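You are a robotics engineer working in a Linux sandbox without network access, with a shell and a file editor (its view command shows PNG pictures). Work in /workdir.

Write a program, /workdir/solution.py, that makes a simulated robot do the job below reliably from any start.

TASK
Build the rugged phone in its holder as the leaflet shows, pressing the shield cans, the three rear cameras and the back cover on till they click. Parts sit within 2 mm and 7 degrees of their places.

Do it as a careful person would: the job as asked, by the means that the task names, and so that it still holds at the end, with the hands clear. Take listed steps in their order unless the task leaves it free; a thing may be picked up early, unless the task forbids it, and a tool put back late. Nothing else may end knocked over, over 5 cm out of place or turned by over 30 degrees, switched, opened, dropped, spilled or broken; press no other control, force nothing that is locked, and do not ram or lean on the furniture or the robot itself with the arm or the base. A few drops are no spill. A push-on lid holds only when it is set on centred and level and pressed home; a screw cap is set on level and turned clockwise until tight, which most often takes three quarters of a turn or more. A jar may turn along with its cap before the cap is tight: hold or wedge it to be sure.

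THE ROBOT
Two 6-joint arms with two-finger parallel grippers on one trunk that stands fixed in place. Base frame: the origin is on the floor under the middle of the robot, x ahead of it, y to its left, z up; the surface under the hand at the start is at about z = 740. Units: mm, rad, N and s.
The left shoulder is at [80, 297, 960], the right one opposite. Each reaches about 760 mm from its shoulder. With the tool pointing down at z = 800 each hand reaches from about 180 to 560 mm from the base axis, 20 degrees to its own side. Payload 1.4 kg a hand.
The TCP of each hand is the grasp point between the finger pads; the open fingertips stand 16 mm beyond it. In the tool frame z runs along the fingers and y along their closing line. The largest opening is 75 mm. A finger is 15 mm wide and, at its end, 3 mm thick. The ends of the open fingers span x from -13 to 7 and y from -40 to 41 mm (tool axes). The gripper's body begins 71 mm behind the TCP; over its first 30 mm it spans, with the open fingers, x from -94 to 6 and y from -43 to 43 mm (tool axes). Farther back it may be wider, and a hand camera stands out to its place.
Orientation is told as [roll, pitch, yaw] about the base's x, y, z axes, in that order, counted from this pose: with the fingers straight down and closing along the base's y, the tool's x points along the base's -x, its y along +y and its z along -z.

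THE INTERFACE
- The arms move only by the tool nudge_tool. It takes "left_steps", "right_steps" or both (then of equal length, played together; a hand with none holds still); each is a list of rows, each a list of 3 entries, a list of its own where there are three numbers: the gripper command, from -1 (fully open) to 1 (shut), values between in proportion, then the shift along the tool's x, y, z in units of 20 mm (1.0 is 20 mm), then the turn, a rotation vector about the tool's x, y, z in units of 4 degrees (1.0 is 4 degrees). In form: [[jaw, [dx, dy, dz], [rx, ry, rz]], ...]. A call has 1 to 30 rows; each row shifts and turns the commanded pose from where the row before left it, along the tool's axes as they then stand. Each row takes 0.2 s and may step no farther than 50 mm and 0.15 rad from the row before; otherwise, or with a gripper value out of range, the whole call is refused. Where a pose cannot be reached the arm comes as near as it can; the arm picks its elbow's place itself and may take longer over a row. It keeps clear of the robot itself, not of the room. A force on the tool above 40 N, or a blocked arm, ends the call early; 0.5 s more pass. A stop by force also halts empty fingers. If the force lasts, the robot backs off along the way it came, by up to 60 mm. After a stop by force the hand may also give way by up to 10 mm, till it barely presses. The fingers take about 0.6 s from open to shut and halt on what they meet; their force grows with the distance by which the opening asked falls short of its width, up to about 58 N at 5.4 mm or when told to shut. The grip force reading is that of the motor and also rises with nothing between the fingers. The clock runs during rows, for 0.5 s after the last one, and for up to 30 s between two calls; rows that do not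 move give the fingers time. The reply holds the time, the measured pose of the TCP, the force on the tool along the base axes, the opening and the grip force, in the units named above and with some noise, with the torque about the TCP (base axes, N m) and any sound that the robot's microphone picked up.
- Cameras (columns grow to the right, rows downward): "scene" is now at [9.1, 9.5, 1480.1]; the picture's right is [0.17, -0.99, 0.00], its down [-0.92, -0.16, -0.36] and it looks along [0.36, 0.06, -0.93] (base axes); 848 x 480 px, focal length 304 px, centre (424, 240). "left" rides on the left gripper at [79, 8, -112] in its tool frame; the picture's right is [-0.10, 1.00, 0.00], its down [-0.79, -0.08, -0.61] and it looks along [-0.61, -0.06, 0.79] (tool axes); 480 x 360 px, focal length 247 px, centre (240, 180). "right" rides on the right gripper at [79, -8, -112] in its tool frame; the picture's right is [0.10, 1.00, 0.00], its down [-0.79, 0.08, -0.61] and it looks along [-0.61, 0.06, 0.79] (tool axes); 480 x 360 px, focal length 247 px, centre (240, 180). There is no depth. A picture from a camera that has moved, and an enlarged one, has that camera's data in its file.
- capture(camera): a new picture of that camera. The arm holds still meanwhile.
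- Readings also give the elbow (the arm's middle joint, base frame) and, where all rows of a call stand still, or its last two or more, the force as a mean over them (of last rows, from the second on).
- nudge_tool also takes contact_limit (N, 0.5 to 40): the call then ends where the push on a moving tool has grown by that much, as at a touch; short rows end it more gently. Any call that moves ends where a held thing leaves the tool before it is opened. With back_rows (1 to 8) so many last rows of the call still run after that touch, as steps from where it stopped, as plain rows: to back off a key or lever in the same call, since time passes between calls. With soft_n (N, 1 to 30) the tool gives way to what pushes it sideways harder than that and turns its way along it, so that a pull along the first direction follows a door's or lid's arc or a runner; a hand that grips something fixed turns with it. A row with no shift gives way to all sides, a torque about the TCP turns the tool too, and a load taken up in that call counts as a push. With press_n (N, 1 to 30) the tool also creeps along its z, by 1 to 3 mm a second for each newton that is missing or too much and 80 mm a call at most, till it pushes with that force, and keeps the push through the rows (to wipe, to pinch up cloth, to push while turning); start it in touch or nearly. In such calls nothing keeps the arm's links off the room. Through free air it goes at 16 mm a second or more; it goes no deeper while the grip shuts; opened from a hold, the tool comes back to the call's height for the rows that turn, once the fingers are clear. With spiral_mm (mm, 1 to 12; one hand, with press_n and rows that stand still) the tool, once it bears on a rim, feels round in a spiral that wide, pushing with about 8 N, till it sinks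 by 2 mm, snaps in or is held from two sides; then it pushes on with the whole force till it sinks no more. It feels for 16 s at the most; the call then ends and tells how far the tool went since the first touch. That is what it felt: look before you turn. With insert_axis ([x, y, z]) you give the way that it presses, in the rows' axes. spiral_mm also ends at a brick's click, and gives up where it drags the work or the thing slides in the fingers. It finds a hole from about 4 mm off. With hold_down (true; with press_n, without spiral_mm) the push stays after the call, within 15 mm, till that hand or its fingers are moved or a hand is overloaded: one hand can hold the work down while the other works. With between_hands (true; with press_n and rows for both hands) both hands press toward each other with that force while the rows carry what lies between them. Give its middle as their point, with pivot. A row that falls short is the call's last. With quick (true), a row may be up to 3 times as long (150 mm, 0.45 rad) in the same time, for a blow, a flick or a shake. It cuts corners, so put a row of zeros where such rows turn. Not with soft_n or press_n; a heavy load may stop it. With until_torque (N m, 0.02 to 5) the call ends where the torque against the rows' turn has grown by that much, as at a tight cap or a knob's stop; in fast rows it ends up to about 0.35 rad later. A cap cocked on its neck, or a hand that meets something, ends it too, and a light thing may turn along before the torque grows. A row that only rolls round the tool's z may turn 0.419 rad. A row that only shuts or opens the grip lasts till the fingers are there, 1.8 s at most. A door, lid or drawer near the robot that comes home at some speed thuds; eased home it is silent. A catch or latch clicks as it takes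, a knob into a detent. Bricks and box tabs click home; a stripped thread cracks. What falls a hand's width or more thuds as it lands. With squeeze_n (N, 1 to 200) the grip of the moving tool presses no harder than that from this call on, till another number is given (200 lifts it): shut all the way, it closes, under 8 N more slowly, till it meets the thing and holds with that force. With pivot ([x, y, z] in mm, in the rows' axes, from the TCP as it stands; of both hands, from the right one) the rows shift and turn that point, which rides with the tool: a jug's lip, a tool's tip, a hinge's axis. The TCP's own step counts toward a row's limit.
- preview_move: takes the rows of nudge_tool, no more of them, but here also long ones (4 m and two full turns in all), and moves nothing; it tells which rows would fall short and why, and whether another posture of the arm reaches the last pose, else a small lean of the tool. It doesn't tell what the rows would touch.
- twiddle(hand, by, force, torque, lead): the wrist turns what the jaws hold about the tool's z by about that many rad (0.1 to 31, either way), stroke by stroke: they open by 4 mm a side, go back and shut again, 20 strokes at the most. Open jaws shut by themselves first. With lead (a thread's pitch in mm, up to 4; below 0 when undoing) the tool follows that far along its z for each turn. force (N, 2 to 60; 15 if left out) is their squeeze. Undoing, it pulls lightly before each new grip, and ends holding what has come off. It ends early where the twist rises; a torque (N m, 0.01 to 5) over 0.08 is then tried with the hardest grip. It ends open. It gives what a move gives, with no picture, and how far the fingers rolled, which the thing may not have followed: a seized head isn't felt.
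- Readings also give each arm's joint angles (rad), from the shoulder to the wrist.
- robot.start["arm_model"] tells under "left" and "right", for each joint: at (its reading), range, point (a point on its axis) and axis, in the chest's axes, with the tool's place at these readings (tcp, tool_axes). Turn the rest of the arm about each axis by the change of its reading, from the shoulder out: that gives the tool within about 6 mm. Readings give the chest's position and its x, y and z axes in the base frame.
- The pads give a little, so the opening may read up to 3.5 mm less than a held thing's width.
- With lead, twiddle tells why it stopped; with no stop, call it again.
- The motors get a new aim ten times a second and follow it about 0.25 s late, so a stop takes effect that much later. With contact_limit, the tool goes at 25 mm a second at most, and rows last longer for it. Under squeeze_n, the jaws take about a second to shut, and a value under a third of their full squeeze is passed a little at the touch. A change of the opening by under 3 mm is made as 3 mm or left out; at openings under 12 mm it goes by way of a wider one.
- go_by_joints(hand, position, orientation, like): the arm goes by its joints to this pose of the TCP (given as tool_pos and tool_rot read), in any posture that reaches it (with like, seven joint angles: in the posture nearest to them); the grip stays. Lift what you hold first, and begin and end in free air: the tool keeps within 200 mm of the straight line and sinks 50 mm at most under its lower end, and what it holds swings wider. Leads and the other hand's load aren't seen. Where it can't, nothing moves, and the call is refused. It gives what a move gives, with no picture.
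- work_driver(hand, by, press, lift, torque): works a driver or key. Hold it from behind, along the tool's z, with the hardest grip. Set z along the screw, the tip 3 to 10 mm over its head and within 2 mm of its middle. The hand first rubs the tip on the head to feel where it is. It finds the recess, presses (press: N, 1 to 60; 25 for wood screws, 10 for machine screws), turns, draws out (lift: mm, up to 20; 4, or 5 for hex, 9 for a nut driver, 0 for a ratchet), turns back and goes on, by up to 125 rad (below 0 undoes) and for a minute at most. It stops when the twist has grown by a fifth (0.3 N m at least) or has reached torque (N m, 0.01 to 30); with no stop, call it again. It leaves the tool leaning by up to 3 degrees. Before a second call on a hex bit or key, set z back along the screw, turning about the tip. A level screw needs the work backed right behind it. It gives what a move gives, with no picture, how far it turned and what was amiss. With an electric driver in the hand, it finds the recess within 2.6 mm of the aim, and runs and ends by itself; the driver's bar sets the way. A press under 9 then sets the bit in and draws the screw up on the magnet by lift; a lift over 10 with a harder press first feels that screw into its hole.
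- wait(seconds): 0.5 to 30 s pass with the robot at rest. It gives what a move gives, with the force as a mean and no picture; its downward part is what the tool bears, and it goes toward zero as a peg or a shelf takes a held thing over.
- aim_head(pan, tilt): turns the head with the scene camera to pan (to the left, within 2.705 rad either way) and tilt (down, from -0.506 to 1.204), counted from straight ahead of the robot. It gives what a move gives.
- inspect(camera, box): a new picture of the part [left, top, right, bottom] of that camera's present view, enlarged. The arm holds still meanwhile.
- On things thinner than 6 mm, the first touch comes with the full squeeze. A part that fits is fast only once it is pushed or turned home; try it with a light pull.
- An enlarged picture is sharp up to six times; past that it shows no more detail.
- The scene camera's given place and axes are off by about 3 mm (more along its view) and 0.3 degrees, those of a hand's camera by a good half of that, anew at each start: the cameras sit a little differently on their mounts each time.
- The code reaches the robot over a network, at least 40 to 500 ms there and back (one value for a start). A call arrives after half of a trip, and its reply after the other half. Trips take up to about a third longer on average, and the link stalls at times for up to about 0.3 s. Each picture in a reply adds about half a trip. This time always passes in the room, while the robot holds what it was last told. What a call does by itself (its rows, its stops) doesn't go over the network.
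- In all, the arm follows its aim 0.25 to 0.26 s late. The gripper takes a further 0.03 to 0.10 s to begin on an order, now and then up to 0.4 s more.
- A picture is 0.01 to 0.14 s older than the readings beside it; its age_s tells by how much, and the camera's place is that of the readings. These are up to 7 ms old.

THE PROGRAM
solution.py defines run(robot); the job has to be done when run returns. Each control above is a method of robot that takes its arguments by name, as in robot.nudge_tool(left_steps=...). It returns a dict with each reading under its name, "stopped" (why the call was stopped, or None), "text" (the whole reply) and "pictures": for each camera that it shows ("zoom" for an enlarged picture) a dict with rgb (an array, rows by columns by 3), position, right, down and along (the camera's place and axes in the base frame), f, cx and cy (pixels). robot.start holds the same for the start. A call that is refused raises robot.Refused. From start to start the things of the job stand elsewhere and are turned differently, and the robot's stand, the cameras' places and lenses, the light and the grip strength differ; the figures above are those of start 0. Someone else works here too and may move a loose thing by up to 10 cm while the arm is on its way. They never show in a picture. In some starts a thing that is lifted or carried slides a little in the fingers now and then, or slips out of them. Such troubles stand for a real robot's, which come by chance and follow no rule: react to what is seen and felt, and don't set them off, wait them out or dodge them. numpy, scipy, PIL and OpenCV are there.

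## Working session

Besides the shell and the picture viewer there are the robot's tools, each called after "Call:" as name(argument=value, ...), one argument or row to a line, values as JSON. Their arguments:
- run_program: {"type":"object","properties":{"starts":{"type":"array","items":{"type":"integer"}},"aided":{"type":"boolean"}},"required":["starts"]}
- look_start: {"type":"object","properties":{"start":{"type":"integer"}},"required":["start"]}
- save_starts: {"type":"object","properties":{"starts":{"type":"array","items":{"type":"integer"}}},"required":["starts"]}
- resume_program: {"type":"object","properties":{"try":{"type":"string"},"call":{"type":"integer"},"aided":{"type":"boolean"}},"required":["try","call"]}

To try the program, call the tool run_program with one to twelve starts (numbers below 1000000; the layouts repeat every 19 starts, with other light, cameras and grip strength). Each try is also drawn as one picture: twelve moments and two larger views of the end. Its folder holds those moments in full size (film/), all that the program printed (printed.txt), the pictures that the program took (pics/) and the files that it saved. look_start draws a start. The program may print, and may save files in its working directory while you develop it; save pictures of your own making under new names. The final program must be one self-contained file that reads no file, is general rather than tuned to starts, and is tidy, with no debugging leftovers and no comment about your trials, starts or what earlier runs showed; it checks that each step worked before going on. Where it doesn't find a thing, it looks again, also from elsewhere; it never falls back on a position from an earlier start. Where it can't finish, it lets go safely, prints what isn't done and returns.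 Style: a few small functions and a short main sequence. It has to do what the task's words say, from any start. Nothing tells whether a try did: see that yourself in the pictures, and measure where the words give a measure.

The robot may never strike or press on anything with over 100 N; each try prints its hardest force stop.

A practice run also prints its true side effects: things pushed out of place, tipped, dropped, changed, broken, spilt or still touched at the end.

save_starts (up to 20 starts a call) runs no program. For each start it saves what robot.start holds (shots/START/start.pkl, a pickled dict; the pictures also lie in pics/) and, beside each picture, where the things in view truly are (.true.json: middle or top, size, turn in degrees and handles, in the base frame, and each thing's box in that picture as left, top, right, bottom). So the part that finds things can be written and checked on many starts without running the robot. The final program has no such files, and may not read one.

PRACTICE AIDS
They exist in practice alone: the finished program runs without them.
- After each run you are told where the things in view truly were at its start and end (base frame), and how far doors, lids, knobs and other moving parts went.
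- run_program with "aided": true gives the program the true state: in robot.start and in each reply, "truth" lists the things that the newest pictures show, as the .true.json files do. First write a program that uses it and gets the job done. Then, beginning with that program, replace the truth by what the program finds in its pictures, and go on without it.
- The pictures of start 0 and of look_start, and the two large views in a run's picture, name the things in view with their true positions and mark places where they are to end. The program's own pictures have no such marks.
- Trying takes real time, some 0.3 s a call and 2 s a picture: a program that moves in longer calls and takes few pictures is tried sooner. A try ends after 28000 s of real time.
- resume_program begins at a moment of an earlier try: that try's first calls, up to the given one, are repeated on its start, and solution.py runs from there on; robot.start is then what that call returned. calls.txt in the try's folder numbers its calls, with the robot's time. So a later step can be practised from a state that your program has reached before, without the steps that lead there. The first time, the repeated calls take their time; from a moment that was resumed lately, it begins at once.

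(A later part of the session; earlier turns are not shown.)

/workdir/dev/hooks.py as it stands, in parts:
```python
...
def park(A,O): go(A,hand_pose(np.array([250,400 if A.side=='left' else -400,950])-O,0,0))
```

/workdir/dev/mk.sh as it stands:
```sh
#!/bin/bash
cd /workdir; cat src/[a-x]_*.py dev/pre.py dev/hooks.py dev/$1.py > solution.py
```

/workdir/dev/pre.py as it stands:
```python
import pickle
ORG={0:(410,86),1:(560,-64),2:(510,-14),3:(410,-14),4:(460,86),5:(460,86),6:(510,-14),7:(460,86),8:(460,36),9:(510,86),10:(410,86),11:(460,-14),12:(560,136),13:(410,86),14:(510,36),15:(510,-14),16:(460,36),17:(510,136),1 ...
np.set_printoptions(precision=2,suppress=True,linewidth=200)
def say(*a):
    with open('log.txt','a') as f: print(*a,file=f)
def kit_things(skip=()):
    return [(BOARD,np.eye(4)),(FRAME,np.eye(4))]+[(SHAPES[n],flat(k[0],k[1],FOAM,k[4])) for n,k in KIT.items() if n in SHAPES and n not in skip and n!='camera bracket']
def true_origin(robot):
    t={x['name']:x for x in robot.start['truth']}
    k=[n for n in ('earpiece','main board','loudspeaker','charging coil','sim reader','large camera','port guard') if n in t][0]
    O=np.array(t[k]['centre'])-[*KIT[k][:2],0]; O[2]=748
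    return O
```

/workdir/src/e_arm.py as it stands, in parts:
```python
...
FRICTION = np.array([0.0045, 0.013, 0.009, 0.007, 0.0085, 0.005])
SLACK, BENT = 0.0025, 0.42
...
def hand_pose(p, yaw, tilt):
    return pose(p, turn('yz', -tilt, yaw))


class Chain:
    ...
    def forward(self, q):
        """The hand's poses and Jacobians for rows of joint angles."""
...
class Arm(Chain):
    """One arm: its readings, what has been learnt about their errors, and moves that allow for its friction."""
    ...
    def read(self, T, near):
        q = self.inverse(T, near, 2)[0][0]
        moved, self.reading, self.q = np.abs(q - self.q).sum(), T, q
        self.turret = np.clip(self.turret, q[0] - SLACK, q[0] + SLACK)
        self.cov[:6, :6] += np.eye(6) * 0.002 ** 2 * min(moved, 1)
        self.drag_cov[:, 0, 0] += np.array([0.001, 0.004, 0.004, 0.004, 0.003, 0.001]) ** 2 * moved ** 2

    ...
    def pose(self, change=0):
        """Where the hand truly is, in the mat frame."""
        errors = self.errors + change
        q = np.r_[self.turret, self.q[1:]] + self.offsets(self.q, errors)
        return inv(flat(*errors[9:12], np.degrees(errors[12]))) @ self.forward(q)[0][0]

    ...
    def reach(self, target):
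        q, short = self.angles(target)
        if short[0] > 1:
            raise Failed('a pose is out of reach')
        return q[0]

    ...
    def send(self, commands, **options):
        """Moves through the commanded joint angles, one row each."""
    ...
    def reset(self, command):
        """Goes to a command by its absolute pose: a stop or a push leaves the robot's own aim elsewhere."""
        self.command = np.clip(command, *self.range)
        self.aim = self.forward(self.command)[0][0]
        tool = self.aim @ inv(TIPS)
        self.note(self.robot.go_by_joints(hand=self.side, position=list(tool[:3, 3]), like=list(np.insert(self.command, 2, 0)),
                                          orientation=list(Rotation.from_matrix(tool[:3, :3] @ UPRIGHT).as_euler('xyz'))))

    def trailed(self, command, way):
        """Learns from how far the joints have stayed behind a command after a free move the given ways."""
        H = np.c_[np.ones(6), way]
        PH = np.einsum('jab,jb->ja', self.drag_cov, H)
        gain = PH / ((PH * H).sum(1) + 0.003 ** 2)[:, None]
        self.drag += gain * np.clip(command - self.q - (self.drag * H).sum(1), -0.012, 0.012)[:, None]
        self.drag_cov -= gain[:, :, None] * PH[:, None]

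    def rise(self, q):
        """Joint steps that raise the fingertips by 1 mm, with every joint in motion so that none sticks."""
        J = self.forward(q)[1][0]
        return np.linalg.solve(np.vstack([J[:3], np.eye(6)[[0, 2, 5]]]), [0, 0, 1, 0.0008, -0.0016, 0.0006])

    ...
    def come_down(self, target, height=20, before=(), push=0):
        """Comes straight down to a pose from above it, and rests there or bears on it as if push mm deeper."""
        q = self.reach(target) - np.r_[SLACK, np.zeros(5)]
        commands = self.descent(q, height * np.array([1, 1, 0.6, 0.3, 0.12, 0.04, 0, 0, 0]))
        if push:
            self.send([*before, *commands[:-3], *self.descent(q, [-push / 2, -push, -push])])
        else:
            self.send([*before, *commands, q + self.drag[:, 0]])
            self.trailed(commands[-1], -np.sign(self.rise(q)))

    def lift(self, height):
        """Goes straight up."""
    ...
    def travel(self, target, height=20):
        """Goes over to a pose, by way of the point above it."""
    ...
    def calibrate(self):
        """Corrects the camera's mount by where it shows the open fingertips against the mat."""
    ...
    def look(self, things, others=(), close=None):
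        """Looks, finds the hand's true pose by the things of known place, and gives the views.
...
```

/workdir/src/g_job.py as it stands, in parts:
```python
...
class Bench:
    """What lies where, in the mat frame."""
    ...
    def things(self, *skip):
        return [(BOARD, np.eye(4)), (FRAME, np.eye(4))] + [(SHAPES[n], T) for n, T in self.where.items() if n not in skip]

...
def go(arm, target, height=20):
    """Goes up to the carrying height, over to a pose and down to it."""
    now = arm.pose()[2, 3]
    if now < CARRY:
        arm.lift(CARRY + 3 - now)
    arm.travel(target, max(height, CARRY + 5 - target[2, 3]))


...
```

Call:
run_program(
  starts=[0],
  aided=true,
)

```text
start 0: the program ran to its end; ended at 578 s after 341 calls; force stops 0; side effects: none; picture: runs/021_start0/film.png
truly, at the start (base frame, mm): earpiece middle [453.0, 311.0, 759.0], turned 0.0 degrees; selfie camera middle [453.0, 361.0, 759.0], turned -90.0 degrees; headphone socket middle [453.0, 408.0, 759.0], turned -90.0 degrees; vibration motor middle [453.0, -229.0, 759.0], turned -90.0 degrees; sim reader middle [388.0, -169.0, 759.0], turned 0.0 degrees; antenna strip middle [398.0, -229.0, 759.0], turned -90.0 degrees; antenna strip middle [353.0, -229.0, 759.0], turned -90.0 degrees; main board middle [413.0, 246.0, 758.0], turned -90.0 degrees; camera bracket middle [216.0, 283.0, 751.0], turned -20.0 degrees; charge port board middle [283.0, -169.0, 758.0], turned -90.0 degrees; port guard middle [283.0, -229.0, 759.0], turned -90.0 degrees; flat battery middle [423.0, -82.0, 760.0], turned -90.0 degrees; charging coil middle [288.0, -84.0, 758.0], turned -90.0 degrees; long shield can middle [383.0, 311.0, 758.0], turned -90.0 degrees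; short shield can middle [383.0, 361.0, 758.0], turned 0.0 degrees; large camera middle [313.0, 311.0, 760.0], turned -90.0 degrees
truly, at the end (base frame, mm): earpiece middle [453.0, 311.0, 759.0], turned 0.0 degrees; headphone socket middle [453.0, 408.0, 759.0], turned -90.0 degrees; loudspeaker middle [453.0, -169.0, 759.0], turned -90.0 degrees; sim reader middle [388.0, -169.0, 759.0], turned 0.0 degrees; antenna strip middle [398.0, -229.0, 759.0], turned -90.0 degrees; antenna strip middle [353.0, -229.0, 759.0], turned -90.0 degrees; main board middle [413.0, 246.0, 758.0], turned -90.0 degrees; camera bracket middle [216.0, 283.0, 751.0], turned -20.0 degrees; charge port board middle [283.0, -169.0, 758.0], turned -90.0 degrees; port guard middle [283.0, -229.0, 759.0], turned -90.0 degrees; flat battery middle [423.0, -82.0, 760.0], turned -90.0 degrees; charging coil middle [288.0, -84.0, 758.0], turned -90.0 degrees; long shield can middle [383.0, 311.0, 758.0], turned -90.0 degrees; short shield can middle [383.0, 361.0, 758.0], turned 0.0 degrees; large camera middle [313.0, 311.0, 760.0], turned -90.0 degrees; medium camera middle [313.0, 361.0, 760.0], turned -90.0 degrees
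```

```bash
cd /workdir && cat runs/021_start0/log.txt
```

```text
posture 270 [ 0.45  0.57  1.72  0.82  1.49 -1.12] rise [ 0.8  -1.62 -1.6   3.24  1.69  0.6 ] lever [377. 387. 431. 260. 187.  46.]
usual err [-2.3  0.5  1.8  2.7  1.2 -0.9] read [-2. -0.  2.  1.  2. -2.] relax [ 1.5 -0.6 -0.4  1.  -0.  -0.5] xyz [-0.87  1.65 -0.51]
usual err [-0.6  0.5  3.1 -1.1  1.3  3. ] read [-2. -2.  6. -2. -0.  2.] relax [ 0.4 -0.9  0.3  1.1  0.9 -0.6] xyz [-0.83  0.83 -0.81]
usual err [-0.7  2.6  0.2  1.2  1.7  1.8] read [-2.  2. -0.  1.  2.  2.] relax [ 1.1 -0.3 -0.8  1.1  0.   0.1] xyz [-0.55  0.85 -0.91]
usual err [0.6 2.4 3.9 0.3 2.6 1.8] read [0. 2. 6. 1. 4. 2.] relax [ 0.4  0.2 -1.3  1.   0.   0.4] xyz [-1.68  1.08 -1.61]
usual err [-3.5  5.3  3.1 -3.  -4.6  0.9] read [-3.  5.  4. -4. -5.  2.] relax [ 3.2  0.3  0.6 -1.9  2.7  0.3] xyz [-1.01  0.97 -2.71]
reset err [-4.2  2.   2.1  4.1 -3.7 -0.1] read [-3.  2.  4.  3. -3.  0.] relax [ 3.1 -1.3 -0.3  0.3  1.8  0.2] xyz [-1.65  1.8  -1.21]
reset err [ 2.3 10.6 -3.   1.6  3.6  3.4] read [ 2. 11. -1.  1.  4.  3.] relax [-0.5 -1.4  0.6 -0.3 -1.8  1.5] xyz [-1.01  0.21 -3.01]
reset err [ 0.1  2.3 -1.9  2.7  2.1  1.7] read [ 0.  2. -0.  1.  2.  2.] relax [-0.5 -0.5  0.3  0.2 -0.  -0.5] xyz [-0.23  0.45 -0.31]
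reset err [ 2.6  1.4  3.3 -1.   4.   4.1] read [ 4.  2.  4. -2.  5.  3.] relax [-1.4 -0.1 -1.   1.  -2.2  0.6] xyz [-1.33  0.28 -1.11]
reset err [-0.2  2.5  6.6 -6.6 -0.9  3.4] read [ 0.  2.  7. -6. -0.  2.] relax [ 1.7 -0.5 -1.4  7.1  1.9  1.3] xyz [-1.25  0.4  -2.41]
reset err [-0.5  1.9 -0.   3.   1.3  1.9] read [ 0. -0.  2.  1.  2.  3.] relax [ 1.5 -0.7  1.9  0.5  1.4  1.4] xyz [-0.87  0.85 -0.61]
reset err [-1.   1.9  8.5 -2.8 -0.   2.2] read [ 0.  2.  9. -4.  2.  3.] relax [-1.5 -0.7  0.6  0.1 -0.  -0.5] xyz [-2.41  1.55 -2.51]
reset err [ 0.3  1.9 -2.1  6.3  1.8  3.7] read [ 0.  2. -0.  5.  2.  3.] relax [0. 0. 0. 0. 0. 0.] xyz [-1.08  0.67 -0.11]
usual err [-1.3  1.6  2.3  0.5 -1.9  2.1] read [-2.  2.  4. -0. -1.  2.] relax [ 2.3 -1.1  0.6 -0.5  2.7  0.3] xyz [-1.18  0.7  -1.11]
usual err [0.3 3.2 2.3 0.1 0.9 3.6] read [ 0.  4.  4. -0.  2.  3.] relax [ 0.3 -0.8  0.2  1.5  1.8  0.3] xyz [-1.38  0.65 -1.61]
usual err [-0.7  7.6  0.5 -0.6 -0.   2.6] read [ 0.  7.  2. -2. -0.  2.] relax [ 2.7 -2.6  2.  -1.3  0.9  0.9] xyz [-1.11  0.75 -2.81]
usual err [-0.2  0.7  2.1 -2.1  4.4  3.5] read [ 0. -0.  4. -2.  4.  3.] relax [-0.6  1.5 -1.4  2.2 -0.  -0.7] xyz [-0.09  0.97 -0.61]
usual err [-1.1  7.  -3.6  1.1  0.3  0.4] read [ 0.  7. -3. -0. -0.  2.] relax [-0.3 -0.8  0.2  0.1  1.4  1.7] xyz [ 0.13  0.43 -1.71]
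usual err [-2.2  0.6  3.3 -1.6  0.3  1.4] read [-2. -0.  6. -4. -0.  2.] relax [-0.2 -0.5 -0.1  0.6 -0.  -0.2] xyz [-0.53  1.22 -0.91]
usual err [-2.1  6.8  1.2 -1.3  2.6  1.1] read [-2.  7.  2. -0.  2.  2.] relax [-0.9  0.7 -2.5  3.6 -0.9 -0. ] xyz [-0.58  1.68 -2.61]
usual err [-2.8  3.9  6.7 -6.6 -0.6  0.6] read [-2.  2.  9. -7. -0.  0.] relax [ 4.1 -2.   1.7  1.2  1.8  0.1] xyz [-0.97  1.52 -2.91]
usual err [ 0.6  5.   0.9  0.  -1.5 -0. ] read [ 0.  4.  4. -2. -0. -2.] relax [ 1.8 -1.   1.1 -0.   2.2 -0.1] xyz [-1.2   0.02 -2.01]
usual err [ 0.3  5.1  2.6 -4.3 -3.6  3.8] read [ 0.  5.  4. -6. -3.  2.] relax [ 0.2 -2.1  1.5 -0.3  2.7  0.3] xyz [-1.08 -0.43 -2.51]
usual err [-2.3  4.2  2.3 -4.8 -2.8  2.3] read [-2.  5.  2. -4. -3.  2.] relax [-0.1  0.1 -0.9  3.4  0.9 -0.3] xyz [-0.25  0.47 -2.11]
usual err [ 0.2  4.4  0.6 -0.7  2.7  4.7] read [ 0.  5. -0. -0.  2.  3.] relax [-0.5  0.1 -1.5  1.6 -0.1 -2.5] xyz [-0.65  0.67 -1.61]
usual err [-2.1  7.7 -1.6 -2.6  0.8  2.4] read [-2.  7. -1. -2.  2.  2.] relax [ 0.4  0.6 -2.6  3.3  0.5  0.3] xyz [ 0.35  0.83 -2.41]
usual err [-2.4  8.9 -7.1  3.1  1.2  1. ] read [-2.  9. -5.  3.  2.  0.] relax [ 3.2 -1.   0.6  1.2  1.8  1.2] xyz [ 0.83  0.85 -1.61]
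usual err [-2.  10.3  1.9 -4.7 -0.   2.3] read [-2. 11.  2. -6. -0.  3.] relax [ 0.2 -1.3  0.4  0.9  0.   0.2] xyz [-0.82  1.15 -4.11]
usual err [-2.   8.8 -1.6 -0.6  2.7  3.3] read [-2.  9. -1. -0.  4.  3.] relax [ 0.2 -0.7  1.6 -2.7  0.9  0.3] xyz [-0.18  1.38 -2.71]
idle err [-3.1  4.1  8.7 -7.4 -0.1  0.3] read [-3.  4.  9. -9. -0.  0.] relax [ 1.  -0.3 -0.5  1.7  1.8  1. ] xyz [-1.38  1.93 -3.41]
idle err [-4.8  7.5  1.1 -0.8 -0.1 -0.6] read [-5.  7. -0. -0. -0.  0.] relax [ 0.8 -0.1 -1.   0.9  2.3  1.8] xyz [-0.52  2.25 -2.91]
idle err [-4.6  8.2  6.  -8.4  3.   0.8] read [ -3.   7.   9. -11.   4.   0.] relax [-0.8  0.4 -0.7  2.2 -0.9 -1. ] xyz [-0.37  2.68 -4.21]
reset err [ 3.   8.5 -6.8  5.7  0.   4.2] read [ 4.  7. -5.  5. -0.  3.] relax [-0.8 -1.4 -0.1 -0.7 -0.  -0.6] xyz [-0.81 -0.95 -1.51]
reset err [ 3.2  1.9 -4.6  7.2  3.7  6.6] read [ 4.  2. -3.  7.  4.  5.] relax [-1.5 -1.5  1.8 -2.  -1.4 -1.4] xyz [-0.85 -0.32  0.49]
reset err [-0.7  1.   3.4  2.4 -1.9  0.6] read [ 0. -0.  4.  1. -1.  0.] relax [ 1.8 -0.9 -1.   0.6  1.8 -0.1] xyz [-1.91  0.82 -1.11]
posture 0 [0.41 0.65 1.59 0.83 1.61 0.41] rise [ 0.8  -1.68 -1.6   3.23  1.83  0.6 ] lever [388. 398. 418. 260. 183.  46.]
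usual err [ 0.5  0.9  3.2 -2.  -3.3 -1.4] read [ 1.  1.  4. -2. -2. -1.] relax [ 0.4 -0.3 -0.5  1.5  1.9  0.4] xyz [-1.05 -0.33 -1.01]
usual err [-0.7  0.7  3.1 -1.7 -3.2 -0.6] read [-0.  1.  4. -2. -2. -1.] relax [ 3.3 -0.8 -0.2 -0.1  2.6 -0.8] xyz [-0.85  0.07 -0.91]
usual err [ 0.1  7.7 -1.8  0.7 -0.7  0.3] read [-0.  7. -1. -0. -2.  1.] relax [ 3.8 -0.4 -1.2  1.5  2.4  1.8] xyz [-0.7   0.13 -2.41]
usual err [ 1.7 -0.2  3.   0.   3.4  2.8] read [ 1. -1.  4. -2.  1.  2.] relax [ 0.7  1.  -1.1  2.3  0.1 -0.2] xyz [-1.02  0.26 -0.61]
usual err [ 1.  -1.9 11.2 -5.1 -3.5  6.2] read [ 1. -3. 11. -5. -4.  6.] relax [ 1.8 -0.4 -1.3  5.1  2.8 -0.1] xyz [-2.68 -0.24 -1.71]
reset err [ 1.9  0.6  8.  -2.6  5.5  6.1] read [ 1.  1.  7. -2.  5.  6.] relax [ 0.7 -0.5 -1.7  2.3  0.   0.7] xyz [-2.05  0.91 -2.01]
reset err [-2.5  0.2  4.4 -2.4 -2.9  2.6] read [-2. -1.  6. -3. -4.  4.] relax [ 2.7 -2.   1.8 -0.9  2.5 -2.4] xyz [-0.75  0.66 -1.01]
reset err [4.1 0.5 3.3 0.1 3.2 6.2] read [ 5. -1.  6. -3.  3.  6.] relax [ 0.4 -1.3  1.5 -1.6  1.8  0.3] xyz [-1.63 -0.64 -0.91]
reset err [ 3.5  4.  -4.3  5.5  3.8  7.6] read [ 5.  4. -5.  5.  5.  8.] relax [ 0.2 -1.5  3.  -2.4 -2.  -1.8] xyz [-0.75 -0.72 -0.51]
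reset err [ 0.4  1.1  2.3 -0.   2.1  3.5] read [-0.  1.  4. -2.  3.  4.] relax [-0.1  0.7 -1.7  1.8  1.8 -0.1] xyz [-0.83  0.45 -0.91]
reset err [0.9 0.9 2.8 1.  2.6 3. ] read [ 1.  1.  6. -2.  1.  2.] relax [ 0.7 -1.1  0.6  1.   1.   0.7] xyz [-1.25  0.56 -0.91]
reset err [-1.2 -3.8 13.8 -6.2  0.6  0.9] read [-2. -5. 16. -7.  0. -1.] relax [-0.4  0.4 -6.9  5.6  0.4 -0.4] xyz [-2.35  1.63 -1.61]
reset err [ 0.3 -0.1  7.3 -0.2  0.5  3.6] read [-0.  1.  7.  2.  0.  2.] relax [ 1.1 -1.6  0.5 -3.8  1.1 -0.1] xyz [-2.4   0.85 -1.51]
usual err [ 3.1 -0.6  4.8  1.8  5.6  6.3] read [ 3. -1.  6.  2.  5.  6.] relax [-1.2 -0.6 -0.1  0.5 -3.1  0.8] xyz [-2.05  0.41 -0.81]
usual err [ 1.5  0.3  1.8  2.7 -2.2 -0.4] read [ 1. -1.  4.  2. -2.  1.] relax [ 0.5 -2.2  2.4 -3.9  1.6  0.4] xyz [-1.68 -0.3  -0.41]
usual err [ 1.1 -1.4  7.3 -4.7 -0.4  1.1] read [ 1. -1.  6. -3.  0.  1.] relax [-0.  -0.1 -1.6  2.5  1.8  0. ] xyz [-1.32 -0.   -1.11]
usual err [ 2.4  6.4 -5.1  6.4  4.5  2.6] read [ 1.  6. -5.  5.  3.  2.] relax [-1.1 -0.9  1.2 -1.9 -3.7 -1.2] xyz [-0.78  0.11 -1.21]
usual err [2.4 1.6 1.5 0.3 2.  2.5] read [ 3.  2.  1. -0.  3.  2.] relax [ 0.5 -0.6  0.3 -1.5  0.8  0.4] xyz [-1.03 -0.25 -0.91]
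usual err [ 1.1  3.2  3.9 -0.1  2.7  3.3] read [ 1.  2.  4. -0.  3.  2.] relax [ 0.7 -0.3  0.6 -3.   1.3  0.6] xyz [-1.68  0.68 -2.01]
usual err [ 0.5  4.6  1.8 -2.9 -0.2  2.6] read [ 1.  4.  4. -3.  0.  2.] relax [-0.3 -0.7 -0.4  3.7  1.1  0.8] xyz [-0.65 -0.09 -2.11]
usual err [ 0.1  3.8 -1.2  5.4  0.1  3.3] read [-0.  2.  1.  4.  0.  4.] relax [-0.2 -0.3 -1.6 -2.1  0.8  0.7] xyz [-1.42  0.45 -1.01]
usual err [2.2 0.3 4.6 0.3 3.7 6.4] read [ 3.  1.  4. -0.  5.  6.] relax [-0.9 -0.9  0.2 -0.1 -1.8  0.1] xyz [-1.75  0.28 -1.11]
usual err [ 1.2 -1.9  6.6 -0.3  4.1  6.4] read [ 1. -1.  6. -0.  3.  8.] relax [ 1.1  1.1 -2.3  0.4 -1.8  0.1] xyz [-1.73  0.78 -0.71]
usual err [ 2.  -0.9  5.4 -2.8  3.2  7.1] read [ 3. -1.  6. -2.  3.  8.] relax [ 0.5  0.9 -2.8  2.8  1.9  0.6] xyz [-1.1  -0.06 -0.91]
usual err [ 1.3 -0.6  2.8 -0.4  3.3  8.3] read [ 1. -3.  6. -3.  3.  8.] relax [ 1.8  0.5 -0.1  0.3  1.8 -0.2] xyz [-0.7   0.04 -0.41]
usual err [-2.4  0.3 10.8 -6.1 -4.4 -0.2] read [-2. -1. 11. -7. -4. -1.] relax [ 3.2 -1.  -0.6  1.5  2.3  1.2] xyz [-2.1   1.07 -2.41]
usual err [-0.1  2.3  4.2  0.1  1.7  2.2] read [-0.  2.  6. -2.  1.  2.] relax [ 0.4 -0.2 -1.   1.2  0.   0.4] xyz [-1.58  0.96 -1.71]
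usual err [-0.2 -0.7  8.2 -2.6  2.7  5. ] read [-0. -1.  9. -3.  1.  4.] relax [ 0.5 -0.5 -0.5  1.4  0.9  0.5] xyz [-1.75  1.16 -1.51]
usual err [-0.5  0.5  7.7 -5.6  2.6  4.6] read [-0.  1.  7. -5.  3.  6.] relax [ 0.6  1.9 -2.5  3.3  1.1  0.7] xyz [-1.02  0.94 -1.91]
idle err [ 0.5  0.4  5.5 -4.6  2.3  7.5] read [ 1. -1.  7. -7.  3.  8.] relax [ 2.   0.3 -1.6  4.4  2.   1.1] xyz [-0.7   0.23 -1.41]
idle err [-2.3  1.7  6.7 -1.5 -2.4  6.9] read [-2.  1.  7. -3. -2.  6.] relax [ 5.9 -1.8  2.6 -2.7  5.4  1.8] xyz [-1.91  0.99 -2.01]
idle err [-0.3 -0.7  7.7 -2.5  1.9  6.8] read [-0. -1.  7. -2.  3.  8.] relax [ 2.8 -0.8 -0.6  0.4  2.7  0.8] xyz [-1.65  0.94 -1.41]
reset err [-0.2  1.5  3.   2.2 -2.6  4.1] read [-0.  1.  6. -0. -4.  2.] relax [ 4.  -2.4  2.7 -3.1  3.6  1.9] xyz [-1.91  0.2  -1.11]
reset err [ 1.9  1.2 -1.5  3.6  4.4  5. ] read [ 1.  1. -1.  2.  3.  6.] relax [ 0.8  1.1 -0.6 -1.9 -0.7 -2.2] xyz [-0.52  0.08 -0.11]
reset err [ 2.2 -3.3  6.9 -2.   3.   4.2] read [ 3. -5.  9. -3.  3.  4.] relax [-0.4 -1.8  1.6 -1.5  0.9  1.5] xyz [-1.5   0.15 -0.31]
posture 270 [-0.2   0.64  1.64  0.88  1.49 -1.77] rise [ 0.8  -1.54 -1.6   3.26  1.72  0.6 ] lever [408. 419. 439. 260. 188.  46.]
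usual err [-0.   0.9  2.5  0.6  0.   1.4] read [ 1.  1.  5. -1. -0.  1.] relax [ 1.3  0.6 -0.2  0.6  0.2 -0.8] xyz [-1.27 -0.21 -0.91]
usual err [-0.3 -0.3 12.3 -5.4  1.6  2.9] read [ 1.  1. 13. -6.  2.  1.] relax [ 1.1 -0.7 -0.4  0.6  1.9  1.2] xyz [-3.31 -0.2  -2.61]
usual err [-2.9  0.9  5.  -1.9 -5.1  0.6] read [-3.  1.  6. -1. -5. -1.] relax [ 1.4 -1.7  0.4 -2.   1.4 -0.3] xyz [-1.65 -0.09 -1.62]
usual err [-3.3 -0.7 11.6 -8.1  1.9 -1.8] read [-3.  1. 12. -8.  2. -3.] relax [ 1.2 -0.5 -2.5  6.7  1.7  0.9] xyz [-2.45  1.22 -2.31]
usual err [-1.7 -0.5  9.6 -6.7  2.8 -0.1] read [-1.  1. 10. -6.  4. -1.] relax [ 1.7  0.8 -2.5  0.6  0.8 -0.2] xyz [-2.05  0.83 -1.91]
reset err [1.  2.1 0.2 1.9 2.1 4.4] read [1. 3. 3. 1. 4. 4.] relax [ 0.3 -0.5 -0.6  2.7  2.3  0.2] xyz [-1.08 -0.18 -0.81]
reset err [2.7 1.  0.  1.6 5.9 4.3] read [2. 1. 1. 1. 6. 2.] relax [-1.9  0.2  0.4  0.8 -1.8 -0.1] xyz [-0.67 -0.12 -0.21]
reset err [-2.6  1.   7.7 -5.3 -3.1  2.8] read [-3.  1.  8. -6. -3.  1.] relax [ 1.6  0.2 -0.5  1.9  2.4 -0.5] xyz [-1.95  0.14 -2.22]
reset err [-0.9  2.2  4.4 -1.2 -2.7  2.4] read [-1.  3.  5. -3. -3.  2.] relax [ 1.3 -1.3  0.2  0.6  1.9  1.4] xyz [-1.78 -0.46 -1.92]
reset err [ 1.7  4.5  2.2 -5.1  0.6  3.3] read [ 1.  4.  5. -6. -0.  1.] relax [ 0.4 -1.3 -0.5  4.8  0.6 -1.9] xyz [-0.23 -0.6  -2.21]
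reset err [-0.9  5.5  3.9 -4.4 -0.8  2.5] read [-1.  4.  6. -4. -0.  2.] relax [ 3.6 -1.7  1.   0.2  1.9  1.6] xyz [-1.38 -0.03 -3.01]
reset err [ 2.7 -2.8  6.9 -2.5  5.7  4.4] read [ 2. -3.  6. -3.  6.  4.] relax [ 0.8  0.4  0.1  1.6 -0.6  0.6] xyz [-1.55 -0.32 -0.31]
reset err [-1.1  2.7  3.   1.3  0.6  0.1] read [-1.  3.  5. -1.  2.  1.] relax [ 1.5  0.5 -1.1 -1.9  1.5  1.8] xyz [-2.01  0.19 -1.71]
usual err [-1.5  4.6  2.7 -4.2 -5.2  0. ] read [-1.  4.  3. -4. -5.  1.] relax [ 0.6 -0.5 -1.6  4.6  2.5  0.4] xyz [-0.63 -0.49 -2.52]
usual err [ 1.4  2.8  3.1 -1.5  2.1  3.8] read [ 2.  3.  5. -3.  2.  4.] relax [ 4.1  0.4 -1.7 -0.1  1.7  1.2] xyz [-1.28 -0.38 -1.71]
usual err [ 0.7  2.9  6.8 -5.2  1.1  4.1] read [ 1.  3. 10. -6.  2.  2.] relax [-0.3 -0.4 -0.5  0.7  1.  -0.3] xyz [-1.78 -0.4  -2.61]
usual err [-0.   1.1  1.8  0.1  3.9  3.5] read [ 1.  1.  5. -3.  6.  4.] relax [-0.4 -0.9  0.8 -0.5 -2.1 -0.4] xyz [-1.17  0.55 -0.71]
usual err [ -0.2  -2.9  12.6 -10.1   0.2   3.6] read [  1.  -3.  15. -11.  -0.   2.] relax [ 1.3  0.4 -1.9  3.2  1.3  1.1] xyz [-1.8  -0.2  -1.71]
usual err [-0.7  2.8  5.  -5.5 -1.3  0.9] read [-1.  1.  8. -6. -1.  1.] relax [ 1.2 -0.9  0.2  1.8  0.2 -0.9] xyz [-0.93 -0.13 -2.21]
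usual err [-0.9  1.1 11.  -8.8 -1.1  0.6] read [ -1.   1.  13. -10.  -0.  -1.] relax [ 4.2 -1.  -2.   4.5  2.3  1.1] xyz [-2.05 -0.23 -2.91]
usual err [ 1.2  2.2  7.2 -7.9  1.6  2.9] read [  2.   1.  10. -10.   2.   2.] relax [ 0.5 -1.2  0.5  0.2  2.   0.6] xyz [-1.03 -0.38 -2.41]
usual err [ 1.9  5.   2.2 -4.4  3.9  5.5] read [ 2.  4.  5. -4.  4.  6.] relax [ 3.  -1.3 -0.5  2.7  0.2  0.9] xyz [-0.67 -0.15 -2.31]
usual err [ 1.1  7.7 -2.3 -1.3  2.1  5.6] read [ 1.  8. -1. -1.  2.  4.] relax [ 2.3  0.3 -1.7 -0.1  1.7  1.4] xyz [-0.28 -0.08 -2.41]
usual err [ 0.5  2.7  7.3 -8.7  1.5  5.1] read [  1.   3.  10. -11.   2.   4.] relax [ 0.4 -1.4  1.1  0.4  0.  -0.6] xyz [-1.13 -0.08 -2.61]
usual err [ 1.7  7.2  1.8 -5.8  1.9  5.2] read [ 2.  6.  5. -8.  2.  4.] relax [ 3.2 -1.6  2.5 -1.4  1.9  1.2] xyz [-0.47 -0.38 -3.11]
usual err [ 1.1  5.6  3.7 -3.   2.5  3.4] read [ 1.  6.  5. -4.  4.  4.] relax [ 1.2 -0.9 -0.1 -1.3  0.5  2.4] xyz [-1.61 -0.28 -2.91]
usual err [  0.9   4.2   7.5 -10.8   3.5   4.6] read [  2.   4.  10. -11.   4.   4.] relax [ 5.  -0.7 -0.6  4.2  0.6  0.8] xyz [-0.93  0.15 -3.21]
usual err [-0.3  3.9  5.3 -2.8  2.5  2.9] read [ 1.  3.  6. -4.  4.  2.] relax [-0.3 -1.2  2.2 -8.3  0.6  0.3] xyz [-2.11  0.22 -2.61]
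usual err [ -0.    3.8  12.8 -14.    0.8   3.5] read [ -1.   3.  15. -15.  -0.   2.] relax [ 2.2 -1.1 -1.6  4.6  1.4 -2. ] xyz [-1.95 -0.2  -4.31]
idle err [ 2.6  5.   5.4 -9.4  3.5  4.3] read [  2.   4.   8. -11.   4.   4.] relax [ 1.3 -0.4 -0.3  0.5 -0.   1.3] xyz [-0.43 -0.45 -3.01]
idle err [  1.6   4.3   6.1 -11.5   3.1   5.4] read [  2.   4.   8. -13.   4.   4.] relax [-0.3  0.3 -0.6  2.2  0.4 -0.4] xyz [-0.2  -0.05 -2.91]
idle err [  1.1   4.7  10.9 -13.1   0.8   4.7] read [  1.   4.  12. -13.  -0.   4.] relax [ 0.2 -0.3  2.7 -5.4 -0.6  0.5] xyz [-1.55 -0.6  -4.21]
reset err [-0.2  0.1  7.2 -2.3  1.2 -0.8] read [-1. -1.  8. -3. -0. -1.] relax [ 1.5 -1.8  1.6 -0.3  1.9  1.5] xyz [-2.08 -0.1  -1.61]
reset err [-0.1  2.3  3.4 -0.9  1.2  1.3] read [ 1.  1.  6. -3.  2.  1.] relax [ 0.6 -1.6 -0.6  4.   1.4  0.4] xyz [-1.48  0.   -1.61]
reset err [ 1.1 -0.4  4.3 -2.1  0.6  0.7] read [ 1. -1.  5. -3. -0.  1.] relax [ 2.2 -1.7  1.   1.2  2.1  2.2] xyz [-0.93 -0.5  -0.81]
every row is in reach
```

```bash
cd /workdir && cat runs/018_start0/log.txt
```

```text
held 1 off [ -7.5   9.4   6.4  -9.5 -10.3 -12. ] moved [-0.24  0.06  0.36 -0.43 -0.05 -0.23] [ 0.   0.1 -0.1]
held 2 off [ -7.2   9.3   6.1  -9.1 -10.2 -11.7] moved [-0.16 -0.23  0.84 -0.59  0.17  0.83] [-0.1  0.1 -0.1]
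held 4 off [ -7.1   9.6   5.2  -8.5 -10.4 -12.6] moved [-0.71 -0.01  0.93 -0.94 -0.14 -0.69] [ 0.   0.3 -0.2]
held 8 off [ -6.4   9.6   4.3  -7.6 -10.2 -11.9] moved [-0.46  1.06  0.08  0.85 -0.23 -0.42] [-0.33  0.31 -0.4 ]
grip [-0.48  1.55 -0.26  0.65 -0.82 -3.39]
grip [-0.51 -0.07  0.15 -0.42 -5.09 -0.51]
send 0 [ 2.68 -0.57 -0.92  1.57  1.13  0.66]
share 2 off [-2.7  0.6  0.9 -1.6 -1.1 -0.7] moved [ 0.24  0.33 -0.07 -0.25  0.05  0.23] [ 0.  -0.1 -0.1]
share 8 off [-2.9  0.2  1.  -1.3 -1.2 -0.9] moved [-0.15 -1.17  1.49 -2.32  0.11 -0.17] [ 0.23 -0.01  0.1 ]
send 0.3 [-0.52 -0.26  0.43 -0.15  0.29  1.45]
share 2 off [-1.   4.2  2.  -1.7 -2.4 -2.3] moved [-0.19  1.34 -1.76  2.42 -0.18 -0.16] [-0.13  0.11 -0.1 ]
share 8 off [-0.8  2.8  3.7 -4.1 -2.2 -2.2] moved [-0.06 -1.06  2.66 -1.6  -0.01 -0.06] [-0.4  0.2 -0.2]
send -0.3 [-0.54 -0.03 -0.49  5.5  -0.45 -0.46]
share 2 off [ 2.  -3.9 -1.9 -3.7  2.5  1.4] moved [ 0.43  0.56 -0.92  0.34 -0.3  -1.54] [ 0.1 -0.2  0. ]
share 8 off [ 1.6 -4.4 -1.  -4.   2.8  2.9] moved [ 0.06 -0.71 -0.2  -1.06  0.53  2.  ] [ 0.43 -0.21  0.3 ]
send 0.6 [-2.61 -0.84  2.31 -1.54 -1.11 -0.6 ]
share 2 off [-0.4  8.6  2.5 -2.1 -3.1 -1.2] moved [ 0.72  1.52 -1.13  1.61 -0.    0.73] [-0.33 -0.19 -0.3 ]
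share 8 off [-1.1  7.1  3.6 -3.7 -3.1 -1.9] moved [-0.6   0.45  0.63  0.91 -0.25 -0.56] [-0.43  0.41 -0.3 ]
send -0.6 [ 1.89 -0.8   0.83  0.18  2.97 -0.11]
share 2 off [ 1.1 -7.  -5.6  3.4  1.2  1.9] moved [-0.34  0.17 -0.27  0.1  -0.06 -0.33] [0.1 0.1 0. ]
share 8 off [ 1.5 -7.2 -5.4  3.3  1.3  2.2] moved [-0.11 -1.03 -0.14 -0.83  0.11 -0.14] [ 0.43 -0.11  0.4 ]
send 0.9 [ -2.94  -0.67  13.19 -12.8   -4.17  -0.92]
share 2 off [-1.6 12.4 -6.   7.4 -2.1 -1.8] moved [ 0.53  1.21 -1.09  2.02  1.96  0.55] [-0.22  0.24 -0.2 ]
share 8 off [-2.1 11.2 -4.9  5.4 -4.1 -2.3] moved [ 0.14  1.45  0.4   0.14 -0.3  -0.81] [-0.43  0.11 -0.6 ]
send -0.9 [ 1.86 -0.38 -0.81  4.32  1.95  0.89]
share 2 off [  2.6 -11.3  -6.4   1.1   4.3   1.8] moved [ 0.43 -1.41  1.39 -1.97  0.22  0.4 ] [ 0.13 -0.21  0.2 ]
share 8 off [ 2.2 -9.9 -7.8  3.1  4.1  1.4] moved [ 0.02 -1.02 -1.1   0.13  0.14 -0.01] [ 0.53 -0.21  0.6 ]
relax [-0.34 -0.21 -0.57  0.78 -0.07 -0.33]
relaxed 2 off [ 0.3  0.2  0.6 -0.8  0.1  0.3] moved [ 0.95 -0.21  0.34 -0.15 -0.22 -1.03] [-0.2 -0.3  0. ]
relaxed 8 off [-0.6  0.4  0.2 -0.6  0.3  1.4] moved [-0.03 -0.35  1.48 -1.14 -0.01 -0.03] [-0.2  0.1 -0.2]
relax [ 1.71 -2.14  1.71 -1.42  2.48  1.65]
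relaxed 2 off [-1.7  2.1 -1.7  1.4 -2.5 -1.7] moved [-1.33  1.59 -1.74  2.12 -0.4  -1.28] [ 0.07  0.51 -0.2 ]
relaxed 8 off [-0.4  0.6  0.  -0.7 -2.1 -0.4] moved [-0.17 -0.43  0.69 -0.24  0.39  1.78] [-0.1  0.1  0. ]
relax [ 2.72  0.86 -2.79  2.03  1.73 -1.25]
relaxed 2 off [-2.7 -0.9  2.8 -2.  -1.7  1.3] moved [-1.38 -0.03 -0.41  0.39 -0.87  0.61] [0.2  0.29 0.1 ]
relaxed 8 off [-1.3 -0.8  3.2 -2.4 -0.9  0.6] moved [ 0.08 -0.84  1.43 -2.58  0.14  0.06] [ 0.23 -0.11  0.  ]
```

```bash
cd /workdir && cat > dev/e12.py <<'E'
def run(robot):
    O=true_origin(robot); arms=[Arm(robot,'left'),Arm(robot,'right')]
    for A in arms: A.errors[9:12]=O
    park(arms[1],O); A=arms[0]; log=[]
    T=hand_pose((0,74,60),270,5); A.travel(T); q=A.reach(T); up=A.rise(q); P=A.forward(q)[0][0][:3,3]
    def err(): return A.reading[:3,3]-P
    def stat(tag,E):
        E=np.array(E); say(tag,'mean',E.mean(0).ravel(),'sd',E.std(0).ravel())
    down=q-FRICTION*np.sign(up); top=q+FRICTION*np.sign(up)+20*up
    def trial(tag,f,n=8):
        E=[]
        for k in range(n):
            A.reset(top); f(); a=err(); A.send([q]); E.append([a,err()-a])
        stat(tag,E)
    def absolute():
        for h in (10,4,1.5,0.5,0): A.reset(down+h*up)
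    trial('absolute',absolute)
    trial('absolute one',lambda:A.reset(down))
    trial('usual',lambda:A.send(down+np.outer(20*np.array([1,.6,.3,.12,.04,0,0,0]),up)))
    trial('one row',lambda:A.send(down+np.outer([0,0,0],up)))
    trial('very slow',lambda:A.send(down+np.outer(np.r_[20,14,10,np.linspace(7,0,25),0],up)))
    trial('limit',lambda:A.send(down+np.outer([10,0,0],up),contact_limit=40))
    # one history, step by step
    for rep in range(2):
        A.reset(top); A.send([down+12*up]*2); out=[]
        for h in np.arange(11.5,-.1,-.5):
            A.send([down+h*up]); out.append(err()-[0,0,h])
        for k in range(3): say('steps','xyz'[k],np.array(out)[:,k].round(1))
    A.send([q]); out=[]
    for k in range(10):
        A.send([A.command]*5); out.append(err())
    for k in range(3): say('idle','xyz'[k],np.array(out)[:,k].round(1))
    for amp in (.2,.4,.6,.8):
        out=[]; c=A.q.copy()
        for k in range(10):
            A.send([c+amp*FRICTION*np.sign(up)*(-1)**k]); out.append(err())
        for k in range(3): say('jiggle',amp,'xyz'[k],np.array(out)[:,k].round(1))
E
dev/mk.sh e12
```

```text
(no output)
```

Call:
run_program(
  starts=[0],
  aided=true,
)

```text
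start 0: the program ran to its end; ended at 414 s after 283 calls; force stops 0; side effects: none; picture: runs/022_start0/film.png
truly, at the start (base frame, mm): earpiece middle [453.0, 311.0, 759.0], turned 0.0 degrees; selfie camera middle [453.0, 361.0, 759.0], turned -90.0 degrees; headphone socket middle [453.0, 408.0, 759.0], turned -90.0 degrees; vibration motor middle [453.0, -229.0, 759.0], turned -90.0 degrees; sim reader middle [388.0, -169.0, 759.0], turned 0.0 degrees; antenna strip middle [398.0, -229.0, 759.0], turned -90.0 degrees; antenna strip middle [353.0, -229.0, 759.0], turned -90.0 degrees; main board middle [413.0, 246.0, 758.0], turned -90.0 degrees; camera bracket middle [216.0, 283.0, 751.0], turned -20.0 degrees; charge port board middle [283.0, -169.0, 758.0], turned -90.0 degrees; port guard middle [283.0, -229.0, 759.0], turned -90.0 degrees; flat battery middle [423.0, -82.0, 760.0], turned -90.0 degrees; charging coil middle [288.0, -84.0, 758.0], turned -90.0 degrees; long shield can middle [383.0, 311.0, 758.0], turned -90.0 degrees; short shield can middle [383.0, 361.0, 758.0], turned 0.0 degrees; large camera middle [313.0, 311.0, 760.0], turned -90.0 degrees
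truly, at the end (base frame, mm): earpiece middle [453.0, 311.0, 759.0], turned 0.0 degrees; headphone socket middle [453.0, 408.0, 759.0], turned -90.0 degrees; loudspeaker middle [453.0, -169.0, 759.0], turned -90.0 degrees; sim reader middle [388.0, -169.0, 759.0], turned 0.0 degrees; antenna strip middle [398.0, -229.0, 759.0], turned -90.0 degrees; antenna strip middle [353.0, -229.0, 759.0], turned -90.0 degrees; main board middle [413.0, 246.0, 758.0], turned -90.0 degrees; camera bracket middle [216.0, 283.0, 751.0], turned -20.0 degrees; charge port board middle [283.0, -169.0, 758.0], turned -90.0 degrees; port guard middle [283.0, -229.0, 759.0], turned -90.0 degrees; flat battery middle [423.0, -82.0, 760.0], turned -90.0 degrees; charging coil middle [288.0, -84.0, 758.0], turned -90.0 degrees; long shield can middle [383.0, 311.0, 758.0], turned -90.0 degrees; short shield can middle [383.0, 361.0, 758.0], turned 0.0 degrees; large camera middle [313.0, 311.0, 760.0], turned -90.0 degrees; medium camera middle [313.0, 361.0, 760.0], turned -90.0 degrees
```

```bash
cd /workdir && cat runs/022_start0/log.txt
```

```text
absolute mean [-1.37  0.49 -0.7  -0.01 -0.09  0.18] sd [0.34 0.34 0.36 0.38 0.43 0.3 ]
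absolute one mean [-0.57 -0.94  0.17 -0.61  0.59 -0.57] sd [0.34 0.52 0.64 0.47 0.43 0.87]
usual mean [-1.5   0.73 -1.6  -0.23 -0.06  0.39] sd [0.43 0.36 0.56 0.37 0.55 0.18]
one row mean [-0.31 -0.22 -0.03 -0.56  0.32  0.08] sd [0.97 0.95 0.95 0.86 0.69 0.5 ]
very slow mean [-1.7   0.21 -1.9   0.02 -0.06  0.34] sd [0.66 0.38 0.74 0.28 0.24 0.63]
limit mean [-1.39  0.7  -0.45  0.01 -0.04  0.3 ] sd [0.83 0.89 0.89 0.45 0.44 0.11]
steps x [-0.7 -1.  -1.3 -1.2 -2.3 -2.3 -2.4 -2.4 -2.4 -2.4 -2.8 -2.2 -2.2 -1.7 -1.8 -1.8 -1.3 -1.4 -1.5 -1.6 -1.8 -1.7 -2.1 -2.1]
steps y [0.7 1.  1.1 1.2 1.  1.  1.1 1.2 1.2 1.3 1.2 0.5 0.5 0.2 0.3 0.3 0.  0.1 0.3 0.4 0.8 1.1 1.4 1.5]
steps z [-0.1 -1.2 -1.2 -1.9 -3.1 -2.7 -3.3 -2.8 -2.4 -1.9 -2.  -2.5 -2.1 -1.9 -1.4 -1.  -0.7 -0.2 -0.5 -0.2 -1.4 -1.  -1.6 -1.2]
steps x [-2.4 -2.5 -2.6 -2.6 -2.7 -3.  -3.  -2.8 -2.9 -2.3 -1.6 -2.4 -2.3 -2.4 -2.  -1.9 -1.9 -1.9 -2.1 -2.1 -1.7 -2.2 -2.7 -2.6]
steps y [0.2 0.7 0.7 0.7 0.7 0.6 0.6 0.5 0.5 0.2 0.1 0.  0.5 0.4 0.5 1.  0.5 0.6 0.7 0.7 0.6 0.5 0.8 0.8]
steps z [-3.1 -3.4 -3.  -2.5 -2.4 -2.5 -2.  -1.6 -1.1 -1.7 -1.4 -2.6 -2.4 -2.5 -2.8 -2.2 -3.4 -2.9 -2.5 -2.1 -1.7 -1.7 -2.7 -2.1]
idle x [-2.2 -2.2 -2.2 -2.2 -2.2 -2.2 -2.2 -2.3 -2.3 -2.3]
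idle y [0.8 0.9 0.9 1.  1.  1.1 1.1 1.1 1.2 1.2]
idle z [-1.8 -1.7 -1.7 -1.7 -1.7 -1.7 -1.7 -1.7 -1.7 -1.6]
jiggle 0.2 x [-2.5 -2.5 -3.1 -3.1 -3.8 -3.  -3.4 -3.1 -3.5 -2.8]
jiggle 0.2 y [1.2 0.6 1.  1.  1.3 0.5 0.5 0.8 1.  0.8]
jiggle 0.2 z [-1.7 -1.8 -1.7 -2.5 -2.5 -2.4 -2.3 -2.3 -2.4 -2.5]
jiggle 0.4 x [-3.9 -3.6 -3.4 -3.4 -3.5 -3.3 -3.6 -3.5 -3.5 -2.7]
jiggle 0.4 y [0.1 0.8 1.  1.5 0.8 1.8 1.  1.5 1.5 1.5]
jiggle 0.4 z [-2.5 -3.  -2.7 -3.3 -2.9 -3.3 -2.8 -3.1 -2.8 -3.1]
jiggle 0.6 x [-3.2 -3.  -3.1 -2.  -2.1 -2.5 -3.2 -3.1 -2.8 -3.4]
jiggle 0.6 y [ 1.   1.4  0.4  1.   0.7  1.2  0.3 -0.2  0.1  0.2]
jiggle 0.6 z [-2.7 -3.1 -1.5 -1.8 -1.5 -3.  -2.4 -2.9 -2.4 -3. ]
jiggle 0.8 x [-5.2 -4.  -5.  -4.  -3.7 -3.9 -3.8 -3.7 -2.5 -2.1]
jiggle 0.8 y [ 0.4  0.7  0.8  0.4  0.8  1.1  0.5  1.3 -0.6 -0.6]
jiggle 0.8 z [-2.7 -3.1 -3.1 -3.7 -2.6 -3.  -2.2 -2.6  0.2 -1. ]
```

```bash
cd /workdir && python3 - <<'E'
s=open('src/e_arm.py').read()
s=s.replace('''            self.trailed(commands[-1], -np.sign(self.rise(q)))
''','''            self.trailed(commands[-1], -np.sign(self.rise(q)))
        self.turret = self.q[0] + SLACK
''')
open('src/e_arm.py','w').write(s)
E
cat > dev/e12.py <<'E'
def run(robot):
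    O=true_origin(robot); arms=[Arm(robot,'left'),Arm(robot,'right')]; bench=Bench()
    for A in arms: A.errors[9:12]=O
    park(arms[1],O); A=arms[0]
    A.travel(hand_pose((0,20,90),0,15)); A.look(bench.things())
    A.travel(hand_pose((-68,275,30),0,0)); A.look(bench.things()); A.calibrate(); A.look(bench.things()); A.jaw=20
    for yaw,tilt,p in ((270,5,(0,74,30)),(0,5,(0,47,34))):
        T=hand_pose(p,yaw,tilt); go(A,T)
        for k in range(9):
            q=A.reach(T); a=A.q; pre=A.pose()[:3,3]-p; r=A.reading[:3,3]
            A.look(bench.things(),close=(np.array(p)-[0,0,10],70))
            say('q err',((a-q)*1000).round(1),'cam-tool',A.reading[:3,3]-r,'pre',pre,'post',A.pose()[:3,3]-p,'drag',(A.drag[:,0]*1000).round(),(A.drag[:,1]*1000).round(),round(A.share,2))
            A.come_down(T)
E
dev/mk.sh e12
```

```text
(no output)
```

Call:
run_program(
  starts=[0],
  aided=true,
)

```text
start 0: the program ran to its end; ended at 119 s after 68 calls; force stops 0; side effects: none; picture: runs/023_start0/film.png
truly, at the start (base frame, mm): earpiece middle [453.0, 311.0, 759.0], turned 0.0 degrees; selfie camera middle [453.0, 361.0, 759.0], turned -90.0 degrees; headphone socket middle [453.0, 408.0, 759.0], turned -90.0 degrees; vibration motor middle [453.0, -229.0, 759.0], turned -90.0 degrees; sim reader middle [388.0, -169.0, 759.0], turned 0.0 degrees; antenna strip middle [398.0, -229.0, 759.0], turned -90.0 degrees; antenna strip middle [353.0, -229.0, 759.0], turned -90.0 degrees; main board middle [413.0, 246.0, 758.0], turned -90.0 degrees; camera bracket middle [216.0, 283.0, 751.0], turned -20.0 degrees; charge port board middle [283.0, -169.0, 758.0], turned -90.0 degrees; port guard middle [283.0, -229.0, 759.0], turned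 -90.0 degrees; flat battery middle [423.0, -82.0, 760.0], turned -90.0 degrees; charging coil middle [288.0, -84.0, 758.0], turned -90.0 degrees; long shield can middle [383.0, 311.0, 758.0], turned -90.0 degrees; short shield can middle [383.0, 361.0, 758.0], turned 0.0 degrees; large camera middle [313.0, 311.0, 760.0], turned -90.0 degrees
truly, at the end (base frame, mm): earpiece middle [453.0, 311.0, 759.0], turned 0.0 degrees; loudspeaker middle [453.0, -169.0, 759.0], turned -90.0 degrees; sim reader middle [388.0, -169.0, 759.0], turned 0.0 degrees; antenna strip middle [398.0, -229.0, 759.0], turned -90.0 degrees; antenna strip middle [353.0, -229.0, 759.0], turned -90.0 degrees; main board middle [413.0, 246.0, 758.0], turned -90.0 degrees; camera bracket middle [216.0, 283.0, 751.0], turned -20.0 degrees; charge port board middle [283.0, -169.0, 758.0], turned -90.0 degrees; port guard middle [283.0, -229.0, 759.0], turned -90.0 degrees; flat battery middle [423.0, -82.0, 760.0], turned -90.0 degrees; charging coil middle [288.0, -84.0, 758.0], turned -90.0 degrees; long shield can middle [383.0, 311.0, 758.0], turned -90.0 degrees; large camera middle [313.0, 311.0, 760.0], turned -90.0 degrees; medium camera middle [313.0, 361.0, 760.0], turned -90.0 degrees; rugged back cover middle [215.0, 130.0, 760.0], turned -96.0 degrees; rugged phone frame middle [410.0, 86.0, 767.0], turned -90.0 degrees
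```

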